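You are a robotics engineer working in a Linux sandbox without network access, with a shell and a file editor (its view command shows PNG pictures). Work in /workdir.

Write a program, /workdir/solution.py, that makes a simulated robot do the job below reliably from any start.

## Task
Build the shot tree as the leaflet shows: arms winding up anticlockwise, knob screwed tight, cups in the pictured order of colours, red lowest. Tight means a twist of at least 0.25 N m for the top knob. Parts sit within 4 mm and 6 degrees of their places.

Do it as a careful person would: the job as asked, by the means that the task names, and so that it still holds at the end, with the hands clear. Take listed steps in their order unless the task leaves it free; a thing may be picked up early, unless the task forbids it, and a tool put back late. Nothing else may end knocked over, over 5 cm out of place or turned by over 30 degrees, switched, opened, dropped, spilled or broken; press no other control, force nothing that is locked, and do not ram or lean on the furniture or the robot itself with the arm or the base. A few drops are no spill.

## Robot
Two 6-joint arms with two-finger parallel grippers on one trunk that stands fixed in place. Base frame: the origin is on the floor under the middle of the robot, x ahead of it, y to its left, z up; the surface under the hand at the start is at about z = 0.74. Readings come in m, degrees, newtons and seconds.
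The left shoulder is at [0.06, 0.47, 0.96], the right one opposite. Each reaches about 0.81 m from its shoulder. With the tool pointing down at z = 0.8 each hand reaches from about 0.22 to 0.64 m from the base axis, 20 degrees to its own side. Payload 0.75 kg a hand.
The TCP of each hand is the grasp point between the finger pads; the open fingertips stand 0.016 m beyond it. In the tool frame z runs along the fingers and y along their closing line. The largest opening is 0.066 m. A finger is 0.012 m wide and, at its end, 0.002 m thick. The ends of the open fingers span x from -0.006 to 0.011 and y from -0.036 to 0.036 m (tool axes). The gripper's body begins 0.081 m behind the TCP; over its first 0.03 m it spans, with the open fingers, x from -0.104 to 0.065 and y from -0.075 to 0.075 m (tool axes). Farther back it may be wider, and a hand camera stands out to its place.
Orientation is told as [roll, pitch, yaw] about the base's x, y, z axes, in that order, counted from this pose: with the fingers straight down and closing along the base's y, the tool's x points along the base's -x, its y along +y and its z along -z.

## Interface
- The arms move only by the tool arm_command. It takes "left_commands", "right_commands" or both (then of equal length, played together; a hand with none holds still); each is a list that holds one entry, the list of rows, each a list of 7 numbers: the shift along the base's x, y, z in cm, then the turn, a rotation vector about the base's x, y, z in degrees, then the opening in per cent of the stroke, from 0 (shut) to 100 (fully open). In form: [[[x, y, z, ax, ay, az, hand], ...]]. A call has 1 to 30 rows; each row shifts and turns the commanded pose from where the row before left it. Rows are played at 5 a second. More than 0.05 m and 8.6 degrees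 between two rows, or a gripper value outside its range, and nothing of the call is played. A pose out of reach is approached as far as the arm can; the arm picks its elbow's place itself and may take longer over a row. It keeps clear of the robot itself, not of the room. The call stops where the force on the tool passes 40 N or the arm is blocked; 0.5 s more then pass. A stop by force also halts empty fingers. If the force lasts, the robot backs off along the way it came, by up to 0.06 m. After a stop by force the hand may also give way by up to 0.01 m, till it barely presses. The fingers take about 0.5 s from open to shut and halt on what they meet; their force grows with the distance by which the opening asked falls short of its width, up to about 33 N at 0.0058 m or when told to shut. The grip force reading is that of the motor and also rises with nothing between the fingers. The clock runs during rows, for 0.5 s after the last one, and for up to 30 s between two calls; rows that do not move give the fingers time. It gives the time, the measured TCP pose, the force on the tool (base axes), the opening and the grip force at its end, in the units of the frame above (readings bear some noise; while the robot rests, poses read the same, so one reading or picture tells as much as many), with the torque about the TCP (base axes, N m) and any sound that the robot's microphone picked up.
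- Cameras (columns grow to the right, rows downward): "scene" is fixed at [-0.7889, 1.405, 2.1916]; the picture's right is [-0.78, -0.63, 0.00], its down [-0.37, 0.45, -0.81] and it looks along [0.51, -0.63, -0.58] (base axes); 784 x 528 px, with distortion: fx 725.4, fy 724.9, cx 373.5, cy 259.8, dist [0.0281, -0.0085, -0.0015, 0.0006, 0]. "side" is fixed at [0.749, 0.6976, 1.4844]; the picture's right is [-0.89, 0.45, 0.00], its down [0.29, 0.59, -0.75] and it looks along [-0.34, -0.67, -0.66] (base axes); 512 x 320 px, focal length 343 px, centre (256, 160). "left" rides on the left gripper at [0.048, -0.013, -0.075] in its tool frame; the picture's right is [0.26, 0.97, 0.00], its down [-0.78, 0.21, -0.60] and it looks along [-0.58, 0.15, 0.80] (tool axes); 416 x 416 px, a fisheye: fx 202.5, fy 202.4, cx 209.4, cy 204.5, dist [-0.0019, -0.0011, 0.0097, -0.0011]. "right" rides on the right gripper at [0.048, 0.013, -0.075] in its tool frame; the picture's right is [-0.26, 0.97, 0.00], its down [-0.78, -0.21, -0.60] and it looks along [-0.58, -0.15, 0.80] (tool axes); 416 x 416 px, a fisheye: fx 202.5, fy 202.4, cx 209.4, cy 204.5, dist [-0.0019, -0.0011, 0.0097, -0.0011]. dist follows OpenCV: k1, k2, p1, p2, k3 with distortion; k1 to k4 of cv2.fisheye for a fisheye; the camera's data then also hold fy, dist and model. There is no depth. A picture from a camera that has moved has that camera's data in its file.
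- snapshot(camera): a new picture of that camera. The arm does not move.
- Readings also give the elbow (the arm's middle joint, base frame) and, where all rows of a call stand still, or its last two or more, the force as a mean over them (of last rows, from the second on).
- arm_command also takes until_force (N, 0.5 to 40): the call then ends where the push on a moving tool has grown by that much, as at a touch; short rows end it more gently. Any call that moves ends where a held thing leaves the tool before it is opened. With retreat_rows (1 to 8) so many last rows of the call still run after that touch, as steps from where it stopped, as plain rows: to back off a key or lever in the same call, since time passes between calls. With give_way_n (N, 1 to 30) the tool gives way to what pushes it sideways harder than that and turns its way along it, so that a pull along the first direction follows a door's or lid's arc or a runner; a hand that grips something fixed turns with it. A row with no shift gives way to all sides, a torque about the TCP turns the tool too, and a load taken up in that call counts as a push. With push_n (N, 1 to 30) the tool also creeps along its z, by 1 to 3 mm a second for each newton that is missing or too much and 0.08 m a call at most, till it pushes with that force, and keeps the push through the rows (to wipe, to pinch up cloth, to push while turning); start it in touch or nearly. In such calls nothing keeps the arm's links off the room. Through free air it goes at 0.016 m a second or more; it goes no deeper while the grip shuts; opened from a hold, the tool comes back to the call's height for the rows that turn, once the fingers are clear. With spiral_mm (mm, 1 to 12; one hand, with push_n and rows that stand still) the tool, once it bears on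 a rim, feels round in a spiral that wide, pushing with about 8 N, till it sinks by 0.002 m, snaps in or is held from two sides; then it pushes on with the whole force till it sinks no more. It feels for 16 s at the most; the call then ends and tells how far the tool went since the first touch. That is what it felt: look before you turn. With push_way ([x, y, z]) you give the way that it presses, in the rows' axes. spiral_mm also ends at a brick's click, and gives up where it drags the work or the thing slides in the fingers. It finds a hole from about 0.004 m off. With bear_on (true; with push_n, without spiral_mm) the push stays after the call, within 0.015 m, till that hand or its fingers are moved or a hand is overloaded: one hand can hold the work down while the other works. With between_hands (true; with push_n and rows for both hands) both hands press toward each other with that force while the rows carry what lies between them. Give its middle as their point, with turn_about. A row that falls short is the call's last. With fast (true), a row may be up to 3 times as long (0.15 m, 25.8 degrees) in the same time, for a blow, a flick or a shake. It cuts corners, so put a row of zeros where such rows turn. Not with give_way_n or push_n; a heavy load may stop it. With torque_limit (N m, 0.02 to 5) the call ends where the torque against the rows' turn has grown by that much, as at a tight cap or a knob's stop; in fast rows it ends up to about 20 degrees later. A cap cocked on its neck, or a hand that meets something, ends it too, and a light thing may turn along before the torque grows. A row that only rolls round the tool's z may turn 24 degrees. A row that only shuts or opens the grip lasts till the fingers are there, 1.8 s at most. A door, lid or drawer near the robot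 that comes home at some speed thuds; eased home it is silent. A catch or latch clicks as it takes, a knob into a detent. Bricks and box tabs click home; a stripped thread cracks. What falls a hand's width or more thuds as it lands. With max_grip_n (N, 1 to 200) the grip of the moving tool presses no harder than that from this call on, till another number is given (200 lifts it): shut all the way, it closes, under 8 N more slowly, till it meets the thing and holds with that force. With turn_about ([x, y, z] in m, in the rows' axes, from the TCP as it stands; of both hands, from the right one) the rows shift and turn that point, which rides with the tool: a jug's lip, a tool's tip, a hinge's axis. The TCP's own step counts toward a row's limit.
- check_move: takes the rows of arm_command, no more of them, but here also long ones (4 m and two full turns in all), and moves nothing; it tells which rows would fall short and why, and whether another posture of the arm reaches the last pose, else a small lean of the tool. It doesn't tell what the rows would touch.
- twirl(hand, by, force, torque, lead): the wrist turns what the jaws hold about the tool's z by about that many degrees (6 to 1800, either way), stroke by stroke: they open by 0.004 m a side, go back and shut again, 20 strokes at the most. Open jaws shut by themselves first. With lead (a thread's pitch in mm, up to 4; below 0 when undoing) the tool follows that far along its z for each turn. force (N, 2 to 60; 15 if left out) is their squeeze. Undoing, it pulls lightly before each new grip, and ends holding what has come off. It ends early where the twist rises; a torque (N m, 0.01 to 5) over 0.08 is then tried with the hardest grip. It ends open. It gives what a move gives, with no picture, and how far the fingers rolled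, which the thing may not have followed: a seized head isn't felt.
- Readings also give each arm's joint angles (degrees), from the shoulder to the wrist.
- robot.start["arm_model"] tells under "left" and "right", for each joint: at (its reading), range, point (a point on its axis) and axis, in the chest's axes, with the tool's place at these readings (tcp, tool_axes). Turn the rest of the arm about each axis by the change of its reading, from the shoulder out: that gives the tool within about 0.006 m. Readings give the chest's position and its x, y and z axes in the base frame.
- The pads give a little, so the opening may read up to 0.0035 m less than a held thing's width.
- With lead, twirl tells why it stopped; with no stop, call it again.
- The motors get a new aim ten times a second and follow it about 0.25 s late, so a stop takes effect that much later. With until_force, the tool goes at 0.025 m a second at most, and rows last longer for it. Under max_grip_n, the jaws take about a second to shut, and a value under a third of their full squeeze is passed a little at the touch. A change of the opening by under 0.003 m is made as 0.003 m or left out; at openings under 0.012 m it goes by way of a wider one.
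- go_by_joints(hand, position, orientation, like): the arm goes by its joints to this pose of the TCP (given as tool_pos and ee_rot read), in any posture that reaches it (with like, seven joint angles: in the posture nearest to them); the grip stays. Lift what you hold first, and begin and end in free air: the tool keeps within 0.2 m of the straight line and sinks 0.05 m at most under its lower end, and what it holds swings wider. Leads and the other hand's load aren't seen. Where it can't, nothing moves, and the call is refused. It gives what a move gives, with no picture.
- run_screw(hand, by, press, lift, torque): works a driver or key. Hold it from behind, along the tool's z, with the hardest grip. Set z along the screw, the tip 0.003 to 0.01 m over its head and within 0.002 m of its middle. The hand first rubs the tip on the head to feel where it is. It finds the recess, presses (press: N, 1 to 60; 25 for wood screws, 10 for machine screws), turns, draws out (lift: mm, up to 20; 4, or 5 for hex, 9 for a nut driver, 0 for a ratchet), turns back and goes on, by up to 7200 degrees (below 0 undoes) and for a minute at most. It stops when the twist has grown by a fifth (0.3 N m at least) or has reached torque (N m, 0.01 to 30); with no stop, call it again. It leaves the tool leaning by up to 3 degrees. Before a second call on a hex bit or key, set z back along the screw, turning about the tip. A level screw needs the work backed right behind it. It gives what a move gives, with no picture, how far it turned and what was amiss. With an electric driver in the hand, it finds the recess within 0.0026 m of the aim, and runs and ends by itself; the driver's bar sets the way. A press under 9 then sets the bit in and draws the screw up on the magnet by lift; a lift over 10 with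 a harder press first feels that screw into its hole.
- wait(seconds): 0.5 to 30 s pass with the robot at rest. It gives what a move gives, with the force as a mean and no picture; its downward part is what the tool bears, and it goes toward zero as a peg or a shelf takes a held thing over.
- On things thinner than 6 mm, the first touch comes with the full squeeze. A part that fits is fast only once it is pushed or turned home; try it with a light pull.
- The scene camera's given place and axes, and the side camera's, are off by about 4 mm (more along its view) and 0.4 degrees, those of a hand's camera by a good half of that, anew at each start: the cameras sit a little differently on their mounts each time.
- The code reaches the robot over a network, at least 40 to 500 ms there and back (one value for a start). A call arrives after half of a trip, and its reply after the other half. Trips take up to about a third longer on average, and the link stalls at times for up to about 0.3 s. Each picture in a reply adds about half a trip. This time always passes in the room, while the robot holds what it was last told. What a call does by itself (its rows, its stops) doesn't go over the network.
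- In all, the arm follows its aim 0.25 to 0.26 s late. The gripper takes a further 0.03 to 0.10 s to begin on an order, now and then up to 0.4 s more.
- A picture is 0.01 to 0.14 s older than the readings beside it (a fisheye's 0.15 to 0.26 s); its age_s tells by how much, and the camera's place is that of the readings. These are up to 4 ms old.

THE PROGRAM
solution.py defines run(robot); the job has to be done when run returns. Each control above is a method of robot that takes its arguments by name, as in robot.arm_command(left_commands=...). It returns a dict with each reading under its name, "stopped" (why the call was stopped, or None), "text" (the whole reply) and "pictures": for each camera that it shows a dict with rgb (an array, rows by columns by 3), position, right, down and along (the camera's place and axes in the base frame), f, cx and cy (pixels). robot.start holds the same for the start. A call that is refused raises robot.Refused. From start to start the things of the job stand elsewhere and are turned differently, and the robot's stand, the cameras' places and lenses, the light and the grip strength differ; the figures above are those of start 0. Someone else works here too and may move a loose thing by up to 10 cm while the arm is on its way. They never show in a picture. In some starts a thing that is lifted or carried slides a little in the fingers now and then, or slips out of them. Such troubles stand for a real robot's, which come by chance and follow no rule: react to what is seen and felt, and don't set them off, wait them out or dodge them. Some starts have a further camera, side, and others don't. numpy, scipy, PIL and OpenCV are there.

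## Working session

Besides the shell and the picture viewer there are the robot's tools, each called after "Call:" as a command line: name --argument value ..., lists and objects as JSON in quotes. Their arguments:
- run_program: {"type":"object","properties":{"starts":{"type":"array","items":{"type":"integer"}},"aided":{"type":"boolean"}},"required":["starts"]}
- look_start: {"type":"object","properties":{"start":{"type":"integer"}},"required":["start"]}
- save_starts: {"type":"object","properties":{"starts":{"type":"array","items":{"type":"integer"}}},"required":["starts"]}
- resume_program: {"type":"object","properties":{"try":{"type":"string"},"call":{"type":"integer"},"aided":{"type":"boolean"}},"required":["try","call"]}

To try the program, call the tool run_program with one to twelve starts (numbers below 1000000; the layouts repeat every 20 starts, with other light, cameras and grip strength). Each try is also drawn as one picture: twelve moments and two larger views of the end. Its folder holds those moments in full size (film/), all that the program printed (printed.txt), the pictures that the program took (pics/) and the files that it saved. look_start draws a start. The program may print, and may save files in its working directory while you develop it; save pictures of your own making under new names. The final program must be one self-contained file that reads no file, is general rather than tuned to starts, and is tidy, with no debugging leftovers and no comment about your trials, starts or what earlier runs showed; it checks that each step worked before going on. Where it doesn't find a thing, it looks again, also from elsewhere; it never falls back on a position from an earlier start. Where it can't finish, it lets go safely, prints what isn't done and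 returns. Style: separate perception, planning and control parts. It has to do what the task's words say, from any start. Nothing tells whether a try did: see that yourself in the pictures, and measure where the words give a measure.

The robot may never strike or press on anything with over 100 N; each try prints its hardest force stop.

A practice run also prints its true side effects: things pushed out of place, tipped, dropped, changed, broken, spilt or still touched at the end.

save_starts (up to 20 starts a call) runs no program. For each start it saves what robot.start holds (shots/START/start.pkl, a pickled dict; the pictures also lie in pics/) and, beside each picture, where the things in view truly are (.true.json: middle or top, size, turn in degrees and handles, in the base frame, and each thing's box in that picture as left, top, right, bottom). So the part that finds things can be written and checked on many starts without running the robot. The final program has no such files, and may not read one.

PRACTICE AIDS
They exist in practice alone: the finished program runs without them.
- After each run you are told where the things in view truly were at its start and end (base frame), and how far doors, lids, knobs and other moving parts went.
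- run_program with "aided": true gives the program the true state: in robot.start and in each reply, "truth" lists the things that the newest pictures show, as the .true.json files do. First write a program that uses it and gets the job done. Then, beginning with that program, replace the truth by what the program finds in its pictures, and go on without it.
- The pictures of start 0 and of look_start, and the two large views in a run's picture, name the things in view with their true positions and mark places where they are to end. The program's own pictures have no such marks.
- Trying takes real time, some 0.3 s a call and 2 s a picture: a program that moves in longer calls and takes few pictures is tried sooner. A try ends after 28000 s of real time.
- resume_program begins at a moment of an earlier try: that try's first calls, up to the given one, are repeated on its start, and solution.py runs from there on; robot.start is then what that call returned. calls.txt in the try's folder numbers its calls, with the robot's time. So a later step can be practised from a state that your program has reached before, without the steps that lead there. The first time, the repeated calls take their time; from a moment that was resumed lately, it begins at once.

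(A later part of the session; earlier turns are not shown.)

```bash
cd /workdir && cat src/e_handling.py; sed -n 100,180p src/f_job.py; sed -n 285,460p src/f_job.py
```

```text
# ======================================================================================================
# Handling: looking, picking and placing, each checked by sight
# ======================================================================================================

HELD_UP = 0.013  # a hand that ends this far from its aim has met something
SQUEEZE = {"arm": 200, "cup": 9, "knob": 200, "tug": 9, "straighten": 4}  # N; 200 is the hardest grip
JUST_GRASPED = spread((1.2, 0.8, 1.2), (1.5, 2.5, 2))  # in the tool's frame


class Hands:
    """Both robot arms with their cameras, working on the map."""

    def __init__(self, robot):
        self.robot = robot
        self.limbs = {side: Limb(robot, side) for side in SIDES}
        self.world = Map({side: invert(tool_reading(side, robot.start)) @ camera_reading(robot.start["pictures"][side])
                          for side in SIDES})
        self.planner = Planner(self.world)
        self.active = "right"  # the other arm is parked
        self.gripped = 0.0  # the width of what its hand has taken

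    def held(self, side):
        return next((body for body in self.world.bodies if body.holder == side), None)

    def load(self, side):
        """Balls in the tool's frame that cover the part in a hand, or None."""
        body = self.held(side)
        return body and np.c_[moved(body.local, balls_of(body.shape)[:, :3]), balls_of(body.shape)[:, 3]]

    def picture(self, side):
        limb, picture = self.limbs[side], self.robot.snapshot(camera=side)["pictures"][side]
        return View(side, picture, self.world.mounts[side], limb.q, limb.width)

    def look(self, side):
        """Corrects the map by a new picture; loose parts that are gone from their places count as lost."""
        view = self.picture(side)
        for body in self.world.observe(view):
            body.lost = body in self.world.loose() or body.shape is CUP and body.holder not in SIDES
        trace("look", view)
        return view

    def check_tree(self):
        """Makes sure that the last picture showed the tree where the map has it."""
        tree = self.world.bodies[0]
        parts = [body for body in self.world.bodies if tree in (body, body.holder)]
        if 2 * sum(part.missed for part in parts) > sum(part.seen for part in parts):
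            tree.lost = True
            raise Trouble("the tree is not where it was")

    def arrived(self, side):
        """Notes the end of a move, and makes sure that it was not stopped and that the hand has not lost its part."""
        limb, body = self.limbs[side], self.held(side)
        self.world.move(side, limb.q)
        if body:
            self.world.loosen(body, spread(0.15, 0.25))
            if limb.width < 0.4 * self.gripped:
                body.holder, body.local, body.lost = None, flat_pose(*self.world.pose(body)[:2, 3]), True
                raise Trouble(f"the {body.name} slipped out of the {side} hand")
        if limb.stopped:
            raise Trouble(f"the {side} arm was stopped: {limb.stopped}")

    def travel(self, side, q, opening=None):
        """Goes to a posture by a free way, once the other arm is parked."""
        if side != self.active:
            self.travel(self.active, mirrored(self.active, PARK))
            self.active = side
        limb, room = self.limbs[side], self.planner.room(side, [self.held(side)])
        limb.travel(room.route(limb.q, q, max(limb.width, opening or 0), self.load(side)), opening)
        self.arrived(side)
        trace("travel", side, limb.q - q)

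    def trace_path(self, side, tools, **options):
        """Follows tool poses, one a row."""
        limb = self.limbs[side]
        path = self.world.readings(side, tools)
        if np.abs(np.diff(np.vstack([limb.q, path]), axis=0)).max() > 40 * DEG:
            raise Trouble(f"the {side} wrist cannot follow")
        limb.follow(path, **options)
        self.arrived(side)
        trace("path", side, tools[-1])

    def glide(self, side, T, pace=0.012, turn_pace=4 * DEG, **options):
        """Takes the tool straight to a pose."""
        start = self.world.tool(side)
        distance, angle = apart(start, T)
        self.trace_path(side, between(start, T, eased(int(max(distance / pace, angle / turn_pace)) + 1)), **options)

    def tool_for(self, body, T):
        return T @ invert(body.local)

    def align(self, side, aim, tolerance, tries=4):
        """Looks and corrects until the tool is at aim(). tolerance: level distance, height and angle."""
        for left in range(tries, -1, -1):
            if self.limbs[side].miss > HELD_UP:
                raise Trouble(f"the {side} hand is held up")
            self.look(side)
            now, wanted = self.world.tool(side), aim()
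            off = moved(now, PINCH[None])[0] - moved(wanted, PINCH[None])[0]
            error = np.array([np.hypot(*off[:2]), abs(off[2]), apart(now, wanted)[1]])
            trace("align", error)
            worst = (error / tolerance).max()
            if worst < (1 if left > 1 else 1.4) or not left:  # a last correction may well overshoot
                return worst
            self.glide(side, wanted)

    def rise(self, side, height=LIFT):
        self.glide(side, raised(self.world.tool(side), height))

    def rise_if_free(self, side, height=LIFT):
        """Rises by a height, or less if the hand or its part would come up against the tree or a standing part."""
        tools = raised(self.world.tool(side), np.linspace(0, height, 12))
        room = self.planner.room(side, [self.held(side), *(body for body in self.world.bodies if body.awry())])
        gaps = room.gaps(self.world.readings(side, tools), self.limbs[side].width, self.load(side))[0]
        closing_in = gaps[1:] < min(gaps[0] - 0.004, CLOSE_MARGIN)
        self.glide(side, tools[np.argmax(np.r_[closing_in, True])])

    def reach(self, body, side, grasp, lift=LIFT, place=None):
        """Brings the open fingers round a part, or round the pose place() that the part is near to."""
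        world = self.world
        trace("step", "reach", body.name, side, grasp)

        def aim():
            if body.lost:
                raise Trouble(f"the {body.name} is not where it was")
            return (place() if place else world.pose(body)) @ grasp["tool"]

        planned = aim()
        self.travel(side, world.readings(side, raised(planned, lift)), opening_for(grasp["width"]))
        self.look(side)
        if body.holder is None:
            body.lost |= not body.seen
        else:
            self.check_tree()
        shift = apart(planned, aim())[0]
        room = self.planner.room(side, [body])
        if shift > 0.015 or shift > 0.003 and np.isinf(room.rate(aim()[None], self.limbs[side].width, lift)[0]):
            raise Trouble(f"the {body.name} has shifted")
        self.glide(side, aim())
        if self.align(side, aim, (0.0015, 0.002, 3 * DEG), 3) > 2.5:
            raise Trouble(f"cannot get the fingers round the {body.name}")

    def pick(self, body, side, grasp):
        world, limb = self.world, self.limbs[side]
        self.reach(body, side, grasp)
        limb.grip(0, SQUEEZE[body.shape.name])
        trace("grip", limb.width, grasp["width"])
        self.gripped = grasp["width"]
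        if abs(limb.width + 0.001 - self.gripped) > 0.005:
            body.lost = True
            raise Trouble(f"missed the {body.name}")
        local = invert(world.tool(side)) @ world.pose(body)
        local[1, 3] -= moved(local @ grasp["tool"], PINCH[None])[0, 1]
        to_part = adjoint(invert(pose(p=-PINCH) @ local))
        world.put(body, local, to_part @ JUST_GRASPED @ to_part.T, side)
        self.rise_if_free(side)

    def look_at_load(self, side):
        view, body = self.look(side), self.held(side)
        if not body.seen:
            find_in_hand(self.world, view, body)

    def carry(self, body, side, T):
        """Takes a held part to a pose in free air, and sees how it lies in the hand before and after."""
        self.look_at_load(side)
        q = self.world.readings(side, self.tool_for(body, T))
        if not ((q > JOINT_MIN - 3 * DEG) & (q < JOINT_MAX + 3 * DEG)).all():
            raise Trouble(f"the {body.name} has slid too far in the fingers")
        self.travel(side, q)
        self.look_at_load(side)

    def carry_to_tree(self, body, side, T):
        self.carry(body, side, T)
        self.check_tree()
        if not body.seen:
            raise Trouble(f"cannot make out the {body.name} in the hand")

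    def set_down(self, body, side, tool):
        """Lowers a held part onto something. A cup then slides up in the fingers, which shows in their opening."""
        width = self.limbs[side].width
        self.glide(side, tool, pace=0.003, touching=True)
        if body.shape is CUP:
            slid = (width - self.limbs[side].width) / 2 * CUP_HEIGHT / (CUP_RIM - CUP_FOOT)
            body.local = body.local @ flat_pose(0, 0, 0, slid)
            self.world.loosen(body, spread(1 + 0.2 * abs(slid) / MM, 1.5))

    def let_go(self, body, side, local, doubt, holder=None):
        limb = self.limbs[side]
        limb.grip(opening_for(limb.width))
        self.world.move(side, limb.q)
        self.world.put(body, local, doubt, holder)

    def put_down(self, body, side, T):
        """Sets a held part on the table."""
        trace("step", "put down", body.name, side, T[:3, 3])
        self.carry(body, side, raised(T, LIFT))
        self.glide(side, self.tool_for(body, raised(T, 0.004)))
        self.look(side)
        self.set_down(body, side, self.tool_for(body, raised(T, -0.001)))
        at, upright = self.world.pose(body), tilt_of(T) < 3 * DEG
        self.let_go(body, side, flat_pose(*at[:2, 3], yaw_of(at)) if upright else at, ON_TABLE)
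        body.lost = not upright  # it has yet to be seen how it settles
        self.rise(side)
        self.look(side)
        body.lost |= not body.seen

    def shift(self, body, leg):
        self.pick(body, leg.side, leg.grasp)
        self.put_down(body, leg.side, leg.pose)
        self.find_lost()

    def tug(self, body, move):
        """Slides a lightly pinched part over the table, and looks where it has got to."""
        _, side, grasp, T = move
        limb = self.limbs[side]
        self.reach(body, side, grasp, LOW_LIFT)
        limb.grip(0, SQUEEZE["tug"])
        trace("step", "tug", limb.width, self.world.pose(body)[:2, 3] * 1000, T[:2, 3] * 1000)
        body.lost = True
        if limb.width < 0.6 * grasp["width"]:
            raise Trouble(f"missed the {body.name}")
        self.glide(side, raised(T, 0.003) @ grasp["tool"], pace=0.008, touching=True)
        self.let_go(body, side, T, 2 * ON_TABLE)
        self.rise_if_free(side, LOW_LIFT)
        self.look(side)
        body.lost |= not body.seen
        self.find_lost()

    def bring(self, body, grasps, goal):
        """Gets a part into a hand that can take it to a goal, by way of the table if need be. Gives that move."""
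        for stops in range(3):
            move = self.planner.direct(body, grasps, goal)
            if move.cost > EASY * (1 + stops):
                leg = self.planner.relay(body, grasps, goal)
                trace("step", "relay", move.cost, leg.cost)
                if leg.cost + 2 < move.cost:
                    self.shift(body, leg)
                    continue
            if move.side:
                self.pick(body, move.side, move.grasp)
                return move
            break
        raise Trouble(f"no way to take the {body.name} to its place")

    def view_from_above(self, point, distance, steepness, count):
        """Yields views of a point from different directions, with the arm at work if it can."""
        taken = []
        for side in sorted(SIDES, key=lambda s: s != self.active):
            for q, azimuth in zip(*self.planner.viewpoints(side, point, distance, steepness)):
                if len(taken) < count and all(abs(wrap(azimuth - other)) > 50 * DEG for other in taken):
                    taken.append(azimuth)
                    self.travel(side, q, STROKE)
                    yield self.look(side)

    def look_around(self, point):
        """Yields views, first of the table near a point and then of all of it."""
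        yield from self.view_from_above(point, 0.3, 65 * DEG, 3)
        for side in sorted(SIDES, key=lambda s: s != self.active):
            for q in SURVEY:
                self.travel(side, mirrored(side, q), STROKE)
                yield self.look(side)

    def search(self, body):
        """Finds a lost part, and looks at it from close by unless it is plain how it lies."""
        trace("step", "search", body.name)
        views = []
        for view in self.look_around(self.world.pose(body)[:3, 3]):
            views.append(view)
            if len(views) > 1 and (quality := find_again(self.world, views[-3:], body)):
                break
        else:
            raise Trouble(f"cannot find the {body.name}")
        self.planner.extent.include(body)
        if body.awry() or body.holder is None and quality < 0.92:
            views = views[-1:] + list(self.view_from_above(body.centre(), 0.16, 55 * DEG, 3))
            body.lost = True
            if not find_again(self.world, views[-3:], body):
                raise Trouble(f"cannot make out how the {body.name} lies")

    def find_lost(self):
        """Searches for the parts other than the tree that count as lost, or turn out to be lost meanwhile."""
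        for body in 2 * self.world.bodies[1:]:
            if body.lost:
                self.search(body)

    def free_hands(self):
        """After trouble: puts down what a hand still holds and lifts the hand clear."""
        side = self.active
        limb, body = self.limbs[side], self.held(side)
        if body is None and limb.opening == 0:
            limb.grip(opening_for(max(limb.width, 0.035)))
        self.world.move(side, limb.q)
        if limb.miss > HELD_UP or self.planner.room(side).clearance(limb.q[None], limb.width)[0] < 0.015:
            self.rise_if_free(side, 0.04)
        if body:
            self.look_at_load(side)
            move = self.planner.rescue(body, {side: np.array([(invert(body.local), limb.width, 0)], Grasp)})
            if move.side is None:
                raise Trouble(f"nowhere to put the {body.name} down")
            self.put_down(body, side, move.pose)

    def withdraw(self):
        """Leaves both hands empty and parked, as far as that can be done."""
        limb = self.limbs[self.active]
        for _ in range(3):
            try:
                self.free_hands()
                return self.travel(self.active, mirrored(self.active, PARK))
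            except (Trouble, self.robot.Refused) as trouble:
                print("While withdrawing:", trouble)
        limb.grip(opening_for(limb.width))
        hands = self.hands
        views = list(hands.view_from_above(self.on_post(0.1)[:3, 3], 0.3, 65 * DEG, 3))
        if not find_tree(self.world, views):
            raise Trouble("cannot find the tree")
        if all(arm.hanging for arm in self.stack):
            self.sight_post()
            self.world.put(self.tree, self.tree.local, spread((2, 2, 0.1), (0.05, 0.05, 1)))
        hands.look(hands.active)
        trace("step", "tree now", self.tree.local[:2, 3] * 1000, yaw_of(self.tree.local) / DEG)

    def recover(self):
        """Empties the hands, finds what is lost and sets fallen parts upright, the uppermost first."""
        self.hands.free_hands()
        if self.tree.lost:
            self.find_tree()
        self.hands.find_lost()
        for _ in range(3):
            for body in sorted(self.world.loose(), key=lambda b: -b.centre()[2]):
                if body.awry():
                    self.uncover(body)
                    self.clear_away(body)

    def task_for(self, body):
        """The grasps with which a part can be set in its place, and that place."""
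        if body.shape is ARM:
            level = len(self.stack)
            lowest = max(seat(level)[2, 3], 0.165)
            return THREADING_GRASPS, Goal(self.on_post(lowest, level * FACET)[None], OVER_STUD - lowest)
        if body.shape is KNOB:
            return SCREWING_GRASPS, Goal(all_round(self.on_post(ON_STUD)), KNOB_LIFT, clockwise(ONTO_STUD.turn))
        level = self.cups.index(body)
        arm = self.stack[level].local if level < len(self.stack) else seat(level)
        return GRASPS["cup"], Goal(all_round(self.on_post(0) @ arm @ IN_DISH), CUP_LIFT)

    def remoteness(self, body):
        """Level distance from the post's axis to a part."""
        balls = balls_of(body.shape)
        return (np.linalg.norm(moved(self.in_tree(body), balls[:, :3])[:, :2], axis=1) - balls[:, 3]).min()

    def roofed(self, body, level):
        """Whether the arm of a level would be in the way of lifting a part."""
        balls = balls_of(body.shape)
        points = moved(raised(self.in_tree(body), np.linspace(0, LIFT + 0.02, 8)), balls[:, :3])
        return (Drums([(ARM, seat(level))]).distance(points) - balls[:, 3]).min() < 0.008

    def clear_away(self, body):
        """Takes a part, if a hand can, to a place on the table where it is out of the way and easy to get at."""
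        self.cleared[body] += not body.awry()
        leg = self.planner.rescue(body) if body.awry() else self.planner.relay(body, *self.task_for(body))
        trace("step", "clear away", body.name, body.awry(), leg.cost, leg.side and tilt_of(leg.pose) / DEG)
        if leg.side:
            self.hands.shift(body, leg)

    def uncover(self, body):
        """Gives the hands a way to a part: clears away what blocks it, or else slides it out from where it is."""
        for blocker in self.planner.blockers(body):
            if self.cleared[blocker] < 3:
                self.clear_away(blocker)
        if self.planner.access(body).side is None:
            move = self.planner.tug(body)
            trace("step", "tug?", move.cost)
            if move.side:
                self.hands.tug(body, move)

    def make_room(self):
        """Clears away the parts that the tree would grow into or shut in."""
        for body in self.world.loose():
            too_near = body.shape is not ARM and self.remoteness(body) < CROWN
            if self.cleared[body] < 3 and (too_near or self.planner.shut_in(body)):
                self.uncover(body)
                self.clear_away(body)

    def fetch(self, body):
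        self.uncover(body)
        return self.hands.bring(body, *self.task_for(body))

    def slip_on(self, body, side, yaw, entry):
        """Works a held part down over the post or the stud, with a wobble that grows from try to try."""
        hands = self.hands
        trace("step", "thread", len(self.stack))

        hands.look(side)
        trace("step", "straightened", np.array([yaw_of(invert(seat(k)) @ a.local) / DEG for k, a in enumerate(self.stack)]))

    # ---- Knob ----

    def start_knob(self):
        """Sets the knob over the stud. Let go of there, it sinks onto the start of the thread."""
        hands, knob = self.hands, self.knob
        self.tight = False
        _, side, _, planned = self.fetch(knob)
        self.slip_on(knob, side, yaw_of(invert(self.on_post(0)) @ planned), ONTO_STUD)
        hands.let_go(knob, side, flat_pose(0, 0, 0, ON_STUD), spread((0.2, 0.2, 1), 0.3), self.tree)
        hands.rise(side, KNOB_LIFT)

    def screw_knob(self):
        """Turns the knob down in strokes about the post until it is tight."""
        hands, knob = self.hands, self.knob
        arc, (_, side, grasp, _) = self.planner.stroke(knob)
        trace("step", "arc", arc / DEG)
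        if side is None:
            raise Trouble("no hand can turn the knob")

        def aim(turn=0.0, press=0.0):
            return self.world.pose(knob) @ flat_pose(0, 0, -turn, -THREAD_PITCH * turn / TURN - press) @ grasp["tool"]

        hands.reach(knob, side, grasp, KNOB_LIFT)
        limb, facing = hands.limbs[side], yaw_of(self.tree.local)
        resists, tight, slipped = False, False, 0.0
        for _ in range(int(10 * TURN / arc)):
            limb.grip(0, SQUEEZE["knob"])
            knob.lost = abs(limb.width - 2 * KNOB_RADIUS) > 0.004
            if knob.lost:
                raise Trouble("the knob is not on the stud")
            if resists or knob.local[2, 3] < KNOB_HOME + LAST_STRETCH:
                turn, twist, slips = self.tighten(side, aim, arc)
                slipped += slips * turn
                resists, tight = slips or twist > TIGHT / 2, twist > TIGHT or slipped > SLIPPING_TURN
            else:
                path = np.array([aim(turn, 0.001) for turn in arc * eased(int(arc / (5 * DEG)))])
                limb.follow(self.world.readings(side, path), touching=True, torque_limit=0.15)
                turn, resists = arc, bool(limb.stopped)
                trace("step", "stroke", limb.stopped, limb.twist(), limb.width)
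            limb.grip(opening_for(2 * KNOB_RADIUS))
            self.world.move(side, limb.q)
            knob.local[2, 3] = max(knob.local[2, 3] - THREAD_PITCH * turn / TURN, KNOB_HOME)
            self.world.loosen(knob, spread((0, 0, 0.25), 0))
            self.jolted(0.5, 0.4)
            hands.glide(side, aim(), turn_pace=7 * DEG)
            hands.align(side, aim, (0.0012, 0.002, 3 * DEG), 0 if tight else 3)
            trace("step", "knob at", knob.local[2, 3] * 1000, "tree", self.tree.local[:2, 3] * 1000, yaw_of(self.tree.local) / DEG, "top arm", to_twist(self.stack[-1].local @ invert(seat(7)))[3:] / DEG)
            tight = tight or slipped > 0 and abs(wrap(yaw_of(self.tree.local) - facing)) > MOST_BASE_TURN
            if tight:
                break
        hands.rise(side, KNOB_LIFT)
        if not tight or knob.local[2, 3] > KNOB_HOME + 0.003:
            raise Trouble("the knob is not down and tight")
        self.tight = True
        for level, arm in enumerate(self.stack):  # they drooped in their play and are now pressed flat
            self.world.put(arm, flat_pose(0, 0, yaw_of(arm.local), seat(level)[2, 3]), CLAMPED, self.tree)
            arm.hanging = 0.0

    def tighten(self, side, aim, arc):
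        """Turns the gripped knob in small steps. Gives the turn, the last twist and whether the fingers slipped."""
        limb = self.hands.limbs[side]
        turn, twists, widths = 0.0, [0.0], [limb.width]
        while turn < arc and np.mean(twists[-2:]) <= TIGHT:
            turn += np.interp(twists[-1], (0.2, 0.4), (8, 3)) * DEG
            self.hands.glide(side, aim(turn, 0.004), touching=True)  # pressing down keeps the base from walking
            twists.append(limb.twist())
            widths.append(limb.width)
            if np.linalg.norm((self.world.tool(side) - aim(turn))[:2, 3]) > 0.005:
                self.jolted(4, 3)
                break
        trace("step", "twists", np.array(twists[1:]), turn / DEG, np.ptp(widths) * 1000)
        return turn, np.mean(twists[-2:]), max(twists) > LEAST_SLIP and np.ptp(widths) > 0.0006

    # ---- Cups ----

    def in_dish(self, level):
        """Pose of a level's cup, from its place in the dish."""
        return invert(self.world.pose(self.stack[level]) @ IN_DISH) @ self.world.pose(self.cups[level])

    def off_floor(self, level):
        """How high the upper edge of a cup's foot is over the floor of its dish."""
        off = self.in_dish(level)
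        return off[2, 3] + CUP_FOOT * tilt_of(off)

    def is_set(self, level):
        off = self.in_dish(level)
        return (not self.cups[level].lost and np.hypot(*off[:2, 3]) < 0.0035 and tilt_of(off) < 4 * DEG
                and abs(self.off_floor(level)) < 0.0025)

    def set_cup(self, level):
        hands, cup, arm = self.hands, self.cups[level], self.stack[level]
        _, side, _, planned = self.fetch(cup)
        place = IN_DISH @ flat_pose(0, 0, yaw_of(invert(self.world.pose(arm)) @ planned))

        def aim(height):
            return hands.tool_for(cup, self.world.pose(arm) @ raised(place, height))

        over_rim = DISH_HEIGHT - DISH_FLOOR + 0.005
        hands.carry_to_tree(cup, side, self.world.pose(arm) @ raised(place, CUP_LIFT))
        for most_fall in (0.003, 0.003, 0.003, 0.006, 0.006):  # a cup that falls in may stay leaning on the rim
            hands.glide(side, aim(over_rim), pace=0.008)
            hands.align(side, lambda: aim(over_rim), (0.001, 0.0025, 1.5 * DEG))
            hands.set_down(cup, side, aim(-0.001))
            self.jolted(0.1, 0.1)
            hands.look(side)
            trace("step", "cup in?", self.in_dish(level)[:3, 3] * 1000, tilt_of(self.in_dish(level)) / DEG)
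            if self.off_floor(level) < most_fall:
                break
        else:
            hands.rise(side, CUP_LIFT)
            raise Trouble(f"the {cup.name} does not go into its dish")
        hands.let_go(cup, side, place, spread((1.8, 1.8, 1.2), (3.5, 3.5, 1)), arm)
        hands.rise(side, CUP_LIFT)
        hands.look(side)
        cup.lost |= not cup.seen
        trace("step", "cup set", self.in_dish(level)[:3, 3] * 1000, tilt_of(self.in_dish(level)) / DEG)

    # ---- The whole ----

    def to_do(self):
        """The steps that are still open, in their order, each with what it is to bring about."""
        steps = [(f"arm {level + 1} on the post", self.mount_arm) for level in range(len(self.stack), 8)]
        if self.knob.holder is not self.tree:
            steps.append(("knob on the stud", self.start_knob))
        if self.knob.holder is not self.tree or not self.tight:
            steps.append(("knob tight", self.screw_knob))
        return steps + [(f"{cup.name} in its dish", partial(self.set_cup, level)) for level, cup in enumerate(self.cups)
                        if level >= len(self.stack) or not self.is_set(level)]

    def inspect(self):
        """Looks at the whole tree once more, and gives the steps that turn out to be open."""
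        list(self.hands.view_from_above(self.on_post(0.12)[:3, 3], 0.3, 55 * DEG, 2))
        trace("step", "final", np.array([yaw_of(invert(seat(k)) @ a.local) / DEG for k, a in enumerate(self.stack)]), np.array([np.hypot(*self.in_dish(k)[:2, 3]) * 1000 for k in range(8)]))
        return self.to_do()

    def build(self):
        hands, before, in_vain = self.hands, np.inf, 0
        self.survey()
        for _ in range(MOST_STEPS):
            steps = self.to_do() or self.inspect()
            before, in_vain = len(steps), 0 if len(steps) < before else in_vain + 1
            if not steps or in_vain >= MOST_TRIES:
                break
            try:
                self.recover()
                for _, step in self.to_do()[:1]:
                    trace("step", "=====", _)
                    step()
            except Trouble as trouble:
                trace("step", "TROUBLE", trouble)
                print("Setback:", trouble)
                self.planner.shunned[hands.active].append(self.world.tool(hands.active))


def run(robot):
    job = Job(robot)
    trace("job", job)
    try:
        job.build()
    except (Trouble, robot.Refused) as trouble:
        print("Stopping:", trouble)
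    job.hands.withdraw()
    undone = [name for name, _ in job.to_do()] if job.knob else ["the whole tree"]
    print("Not done: " + ", ".join(undone) if undone else "The shot tree is built.")
```

```bash
cd /workdir; grep -n "def resting" -B2 -A22 src/a_geometry.py src/b_perception.py; grep -n "^KNOB\|^CUP\b\|^ARM\b\|^CUP =\|^ARM =\|class Shape" -A6 src/a_geometry.py | head -120; grep -n "def awry" -A6 src/b_perception.py; cat n4.py; cat n1.py
```

```text
src/a_geometry.py-299-
src/a_geometry.py-300-
src/a_geometry.py:301:def resting(shape, R):
src/a_geometry.py-302-    """The poses in which a part with the orientations R touches the table."""
src/a_geometry.py-303-    return pose(R, np.multiply.outer(-(R[..., 2, :] @ np.vstack(shape.layers[0]).T).min(-1), UP))
src/a_geometry.py-304-
src/a_geometry.py-305-
src/a_geometry.py-306-def balls_of(shape):
src/a_geometry.py-307-    """Balls (x, y, z, radius) that roughly cover a part."""
src/a_geometry.py-308-    x, bottom, top, radius, _ = shape.drums.T
src/a_geometry.py-309-    half = np.minimum(radius, (top - bottom) / 2 + 0.002)
src/a_geometry.py-310-    balls = []
src/a_geometry.py-311-    for k in range(len(x)):
src/a_geometry.py-312-        inner = radius[k] - half[k]
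src/a_geometry.py-313-        centres = circle(inner, (bottom[k] + top[k]) / 2, x[k], 6 if inner > 0.002 else 1)
src/a_geometry.py-314-        balls.append(np.c_[centres, np.full(len(centres), half[k])])
src/a_geometry.py-315-    return np.vstack(balls)
src/a_geometry.py-316-
src/a_geometry.py-317-
--
src/b_perception.py-645-
src/b_perception.py-646-
src/b_perception.py:647:def resting_poses(shape):
src/b_perception.py-648-    """The ways in which a part can lie on the table, upright first."""
src/b_perception.py-649-    turns = {"arm": [rot(1, 184 * DEG), rot(0, 90 * DEG) @ rot(2, 3 * DEG), rot(0, -90 * DEG) @ rot(2, -3 * DEG)],
src/b_perception.py-650-             "cup": [rot(1, 84.4 * DEG), rot(1, np.pi)], "knob": [rot(1, 110 * DEG), rot(1, np.pi)]}
src/b_perception.py-651-    return [resting(shape, R) for R in [np.eye(3)] + turns[shape.name]]
src/b_perception.py-652-
src/b_perception.py-653-
src/b_perception.py-654-def refit(world, views, body, T, doubt, holder=None):
src/b_perception.py-655-    """Tries a pose for a part on some views. Gives the mean quality of the fits and the fitted pose."""
src/b_perception.py-656-    qualities, body.holder, body.local = [], holder, T
src/b_perception.py-657-    for view in views:
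src/b_perception.py-658-        edges, share = world.visible_edges(view, body)
src/b_perception.py-659-        if share > 0.25 and edges.outer.sum() >= 12:
src/b_perception.py-660-            fit = fit_pose(view, invert(view.camera) @ world.pose(body), edges, view.likeness(body.colour), doubt)
src/b_perception.py-661-            qualities.append(fit.quality * (fit.surprise < 40))
src/b_perception.py-662-            body.local = body.local @ from_twist(fit.twist)
src/b_perception.py-663-            doubt = np.linalg.inv(np.linalg.inv(doubt) + fit.information) + spread(1, 1)
src/b_perception.py-664-    return np.mean(qualities or 0), body.local
src/b_perception.py-665-
src/b_perception.py-666-
src/b_perception.py-667-def find_in_hand(world, view, body):
src/b_perception.py-668-    """Looks for a held part that has swung round between the fingertips."""
src/b_perception.py-669-    local = body.local
231:KNOB_RADIUS, KNURL_HEIGHT, KNOB_HEIGHT, THREAD_PITCH = 0.018, 0.013, 0.0365, 0.00125
232-FACET, CROWN = np.pi / 4, ARM_LENGTH + DISH_RADIUS
233-
234-# layers: groups of convex pieces, later groups in front; hole: the two mouths of a bore;
235-# creases: sharp edges (both ends and both faces' normals);
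236-# drums: upright cylinders (x, bottom, top, radius, bore) that fill the part.
237-Shape = namedtuple("Shape", "name layers hole creases drums centre")
--
265:ARM = Shape(
266-    "arm",
267-    [[RING, np.array(list(itertools.product((RING_FLAT, ARM_LENGTH - 0.022), (-0.005, 0.005), (0, 0.008)))),
268-      lathe((DISH_RADIUS, 0), (DISH_RADIUS, DISH_HEIGHT), x=ARM_LENGTH)]],
269-    BORE,
270-    np.array([c for c in creases_of(RING) if c[:2, 2].min() > 0]
271-             + [(a, b, UP, unit(-(a + b) * (1, 1, 0))) for a, b in zip(BORE[1], np.roll(BORE[1], 1, 0))]),
--
275:CUP = Shape(
276-    "cup", [[lathe((CUP_FOOT, 0), (CUP_RIM, CUP_HEIGHT))]], (), NO_CREASES,
277-    np.array([(0, 0, 0.02, 0.019, 0), (0, 0.02, 0.04, 0.021, 0), (0, 0.04, CUP_HEIGHT, CUP_RIM, 0)]),
278-    np.array([0, 0, 0.03]))
279:KNOB = Shape(
280-    "knob",
281-    [[lathe((KNOB_RADIUS, 0), (KNOB_RADIUS, KNURL_HEIGHT)),
282-      lathe((0.0073, KNURL_HEIGHT), (0.0122, 0.0287), (0.00785, KNOB_HEIGHT))]], (), NO_CREASES,
283-    np.array([(0, 0, KNURL_HEIGHT, KNOB_RADIUS, 0), (0, KNURL_HEIGHT, KNOB_HEIGHT, 0.0122, 0)]),
284-    np.array([0, 0, 0.013]))
285-TREE = Shape(
272:    def awry(self):
273-        """Whether a loose part does not stand flat on the table."""
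274-        return self.holder is None and (tilt_of(self.local) > 3 * DEG or self.local[2, 3] > 0.004)
275-
276-
277-class Drums:
278-    """The cylinders that fill some parts, for tests of what they hide and of what touches them."""
import fake,dev_tugs2 as d,numpy as np
P=fake.P; d.P=P
R,j=fake.make(3); d.inject(j,R); j.hands.find_lost=lambda:[setattr(b,'lost',False) for b in j.world.bodies]
j.build()
# other fallen parts
for b in (j.knob,j.cups[0]):
    for rest in P.resting_poses(b.shape)[1:]:
        b.local=P.flat_pose(0.66,0.05,0.7)@rest; print(b.name,len(P.level_pinches(b.shape,b.local)),j.planner.tug(b).cost)
    b.local=P.flat_pose(2,2)
"fallen arms: how often is there no rescue, and does a tug exist"
import fake,pickle,numpy as np,sys,time
P=fake.P; D=P.DEG
def scene(s,k):
    rng=np.random.default_rng(1000*s+k); R,j=fake.make(s,seed=1); W=j.world
    if len(W.bodies)<18: return None
    j.survey=lambda:None
    for h,L in j.hands.limbs.items(): L.travel([P.mirrored(h,P.PARK)]); W.move(h,L.q)
    for b in W.bodies: j.planner.extent.include(b)
    j.tree.local=j.tree.local@P.flat_pose(0,0,rng.choice([90,135,180])*D)
    n=rng.integers(0,8); arms=sorted(j.arms,key=lambda b:j.remoteness(b)+rng.normal(0,0.03))
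    for l,b in enumerate(arms[:n]): b.holder=j.tree; b.local=P.seat(l); j.stack.append(b)
    b=arms[n]; c0=b.centre(); post=j.tree.local[:3,3]
    for _ in range(100):
        c=c0+rng.uniform(0,1)*(post-c0)+rng.normal(0,0.045,3); rest=P.resting_poses(P.ARM)[rng.choice([1,1,2,3])]
        T=P.flat_pose(*c[:2],rng.uniform(0,6.3))@P.flat_pose(-0.05*np.sign(rest[0,0]),0)@rest
        B=P.balls_of(P.ARM)
        if (W.drums([b]).distance(P.moved(T,B[:,:3]))-B[:,3]).min()>0.001 and c[0]>0.27: break
    b.local=T; j.planner.extent.include(b)
    return R,j,b
if __name__=='__main__':
  for s in eval(sys.argv[1]):
    for k in range(int(sys.argv[2])):
        x=scene(s,k)
        if x is None: break
        R,j,b=x; W=j.world; t=time.process_time()
        a=j.planner.access(b,W.loose())
        if a.side: print(s,k,'ok',flush=True); continue
        for o in W.loose():
            if o is not b and np.linalg.norm(o.centre()-b.centre())<0.16: o.local=P.flat_pose(2,2)
        m=j.planner.tug(b)
        print(s,k,'NO stack',len(j.stack),'c',(b.centre()-j.tree.local[:3,3]).round(3),'up %.1f'%b.local[2,2],'tug %.1f'%m.cost,m.side,'%.1fs'%(time.process_time()-t),flush=True)
```

```bash
cd /workdir && cat dev_main.py; cat dev_tug2.py; cat build.py; cat sub.py; ls *.py | tr '\n' ' '; grep -n "def find_again" -B2 -A60 src/b_perception.py
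```

```text
import os; os.environ['OMP_NUM_THREADS']=os.environ['OPENBLAS_NUM_THREADS']='1'
import sys; sys.path.insert(0,'/workdir')
import harness, devlog, cv2
cv2.setNumThreads(1)
P=harness.load()
def job(robot):
    P.trace=lambda kind,*a:kind=='job' and devlog.attach(P,a[0],robot)
    P.run(robot)
def run(robot): harness.main(robot,job)
"from 051_start1406 call 277"
import os; os.environ['OMP_NUM_THREADS']=os.environ['OPENBLAS_NUM_THREADS']='1'
import sys; sys.path.insert(0,'/workdir')
import harness, devlog, cv2, numpy as np, rs
cv2.setNumThreads(1)
P=harness.load()
def job(robot):
    pics={s:robot.snapshot(camera=s)['pictures'][s] for s in P.SIDES}
    robot.start=dict(robot.wait(seconds=0.5),pictures=pics)
    j=P.Job(robot); S=rs.restore(P,j,'at_1406_277'); W=j.world
    for s,l in j.hands.limbs.items(): W.move(s,l.q)
    b=[a for a in j.arms if a not in j.stack][0]; b.holder=None; b.local=P.flat_pose(0.6,0.05); b.lost=True
    for a in j.stack: W.put(a,P.seat(j.stack.index(a)),P.SEATED,j.tree)
    W.loosen(j.tree,P.spread((1,1,0),(0,0,1)))
    devlog.attach(P,j,robot)
    to_do=j.to_do; j.to_do=lambda:[s for s in to_do() if s[0].startswith('arm')]; j.inspect=lambda:[]
    j.build(); j.hands.withdraw(); print('The shot',[n for n,_ in j.to_do()])
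def run(robot): harness.main(robot,job)
"concatenates src into one file without the trace calls, and lists unused names"
import ast,glob,re,sys
src=''.join(open(f).read() for f in sorted(glob.glob('/workdir/src/?_*.py')))
drop=set()
for n in ast.walk(ast.parse(src)):
    if isinstance(n,ast.Expr) and isinstance(n.value,ast.Call) and getattr(n.value.func,'id',None)=='trace': drop|=set(range(n.lineno,n.end_lineno+1))
out=''.join(l for i,l in enumerate(src.splitlines(True),1) if i not in drop).rstrip()+'\n'
out=re.sub(r'\n{4,}','\n\n\n',out)
tree=ast.parse(out); open('/workdir/final.py','w').write(out)
words=re.findall(r'[A-Za-z_]\w*',re.sub(r'""".*?"""|#[^\n]*','',out,flags=re.S))
print('once only:',sorted({n for x in ast.walk(tree) for n in ([x.id] if isinstance(x,ast.Name) and isinstance(x.ctx,ast.Store) else [x.name] if isinstance(x,(ast.FunctionDef,ast.ClassDef)) else [x.attr] if isinstance(x,ast.Attribute) and isinstance(x.ctx,ast.Store) else [a.asname or a.name for a in x.names] if isinstance(x,(ast.Import,ast.ImportFrom)) else []) if words.count(n)==1}))
for f in ast.walk(tree):
    if isinstance(f,ast.FunctionDef):
        st={x.id for x in ast.walk(f) if isinstance(x,ast.Name) and isinstance(x.ctx,ast.Store)}|{a.arg for a in f.args.args}; ld={x.id for x in ast.walk(f) if isinstance(x,ast.Name) and isinstance(x.ctx,ast.Load)}
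        if st-ld-{'_','self'}: print('unused in',f.name,st-ld-{'_','self'})
import builtins,symtable
g={};exec(compile(out,'final','exec'),g)
def walk(t):
    for s in t.get_symbols():
        if s.is_global() and s.is_referenced() and s.get_name() not in g and not hasattr(builtins,s.get_name()): print('undefined',s.get_name(),t.get_name())
    for c in t.get_children(): walk(c)
walk(symtable.symtable(out,'final','exec'))
print('lines',out.count('\n'),'long:',[i for i,l in enumerate(out.splitlines(),1) if len(l)>120])
A,B,C,Dd,E,F=['/workdir/src/'+n+'.py' for n in ('a_geometry','b_perception','c_planning','d_control','e_handling','f_job')]
def sub(f,a,b):
    s=open(f).read(); assert s.count(a)==1,(f,a,s.count(a)); open(f,'w').write(s.replace(a,b))
def cut(f,a,b,new):
    "replace from the start of a up to (not including) b"
    s=open(f).read(); assert s.count(a)==1,(f,a,s.count(a)); i=s.index(a); j=s.index(b,i+1) if b else len(s); open(f,'w').write(s[:i]+new+s[j:])
a7.py a8.py an5.py an6.py build.py dev2.py dev_cups.py dev_drop.py dev_far.py dev_fault.py dev_main.py dev_tug.py dev_tug2.py dev_tugs.py dev_tugs2.py dev_wedge.py devlog.py e1.py e2.py e3.py e4.py e5.py e6.py ed1.py ed10.py ed11.py ed12.py ed13.py ed14.py ed2.py ed3.py ed4.py ed5.py ed6.py ed7.py ed8.py ed9.py f1.py f2.py f3.py f4.py f5.py f6.py fake.py final.py harness.py k1.py k2.py k3.py k4.py k5.py k6.py k7.py k8.py kin.py lay.py m1.py m2.py m3.py m4.py m5.py m6.py m7.py mont.py n1.py n2.py n3.py n4.py opt_survey.py ov.py p1.py p2.py p3.py p4.py p52.py plot.py pnp.py probe.py q1.py q2.py q3.py q4.py q5.py q6.py r1.py r2.py r3.py r4.py r5.py r6.py r7.py replay.py rs.py show.py solution.py st.py sub.py synth.py t2.py t3.py t4.py vis.py w1.py w2.py w3.py w4.py x1.py x10.py x11.py x12.py x13.py x2.py x3.py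 x4.py x5.py x6.py x7.py x8.py x9.py y1.py y10.py y11.py y12.py y2.py y3.py y4.py y5.py y6.py y7.py y8.py y9.py z.py z1.py z2.py z3.py z4.py z5.py z6.py z7.py z8.py z9.py 696-
697-
698:def find_again(world, views, body):
699-    """Looks for a lost part in some views, in any way that it can lie. Gives the quality of the fit if it is found."""
700-    holder, local, tries = body.holder, body.local, []
701-    for T, doubt, on in guesses(world, views, body):
702-        quality, T = refit(world, views, body, T, doubt, on)
703-        if quality > 0.4:
704-            quality, T = refit(world, views[::-1], body, T, doubt / 6, on)
705-            filled = np.mean([world.filled(view, body) for view in views])
706-            tries.append((quality + 0.3 * filled - 0.04 * body.awry() + 0.1 * (on is not None), quality, T, on))
707-    score, quality, T, on = max(tries, key=lambda t: t[0], default=(0, 0, None, None))
708-    trace("again", body, sorted(tries, key=lambda t: -t[0])[:3])
709-    body.holder, body.local = holder, local
710-    if score < 0.85:
711-        return 0.0
712-    world.put(body, T, spread(3, 4), on)
713-    if on is None and not body.awry():
714-        world.put(body, flat_pose(*T[:2, 3], yaw_of(T)), ON_TABLE)
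715-    return quality
```

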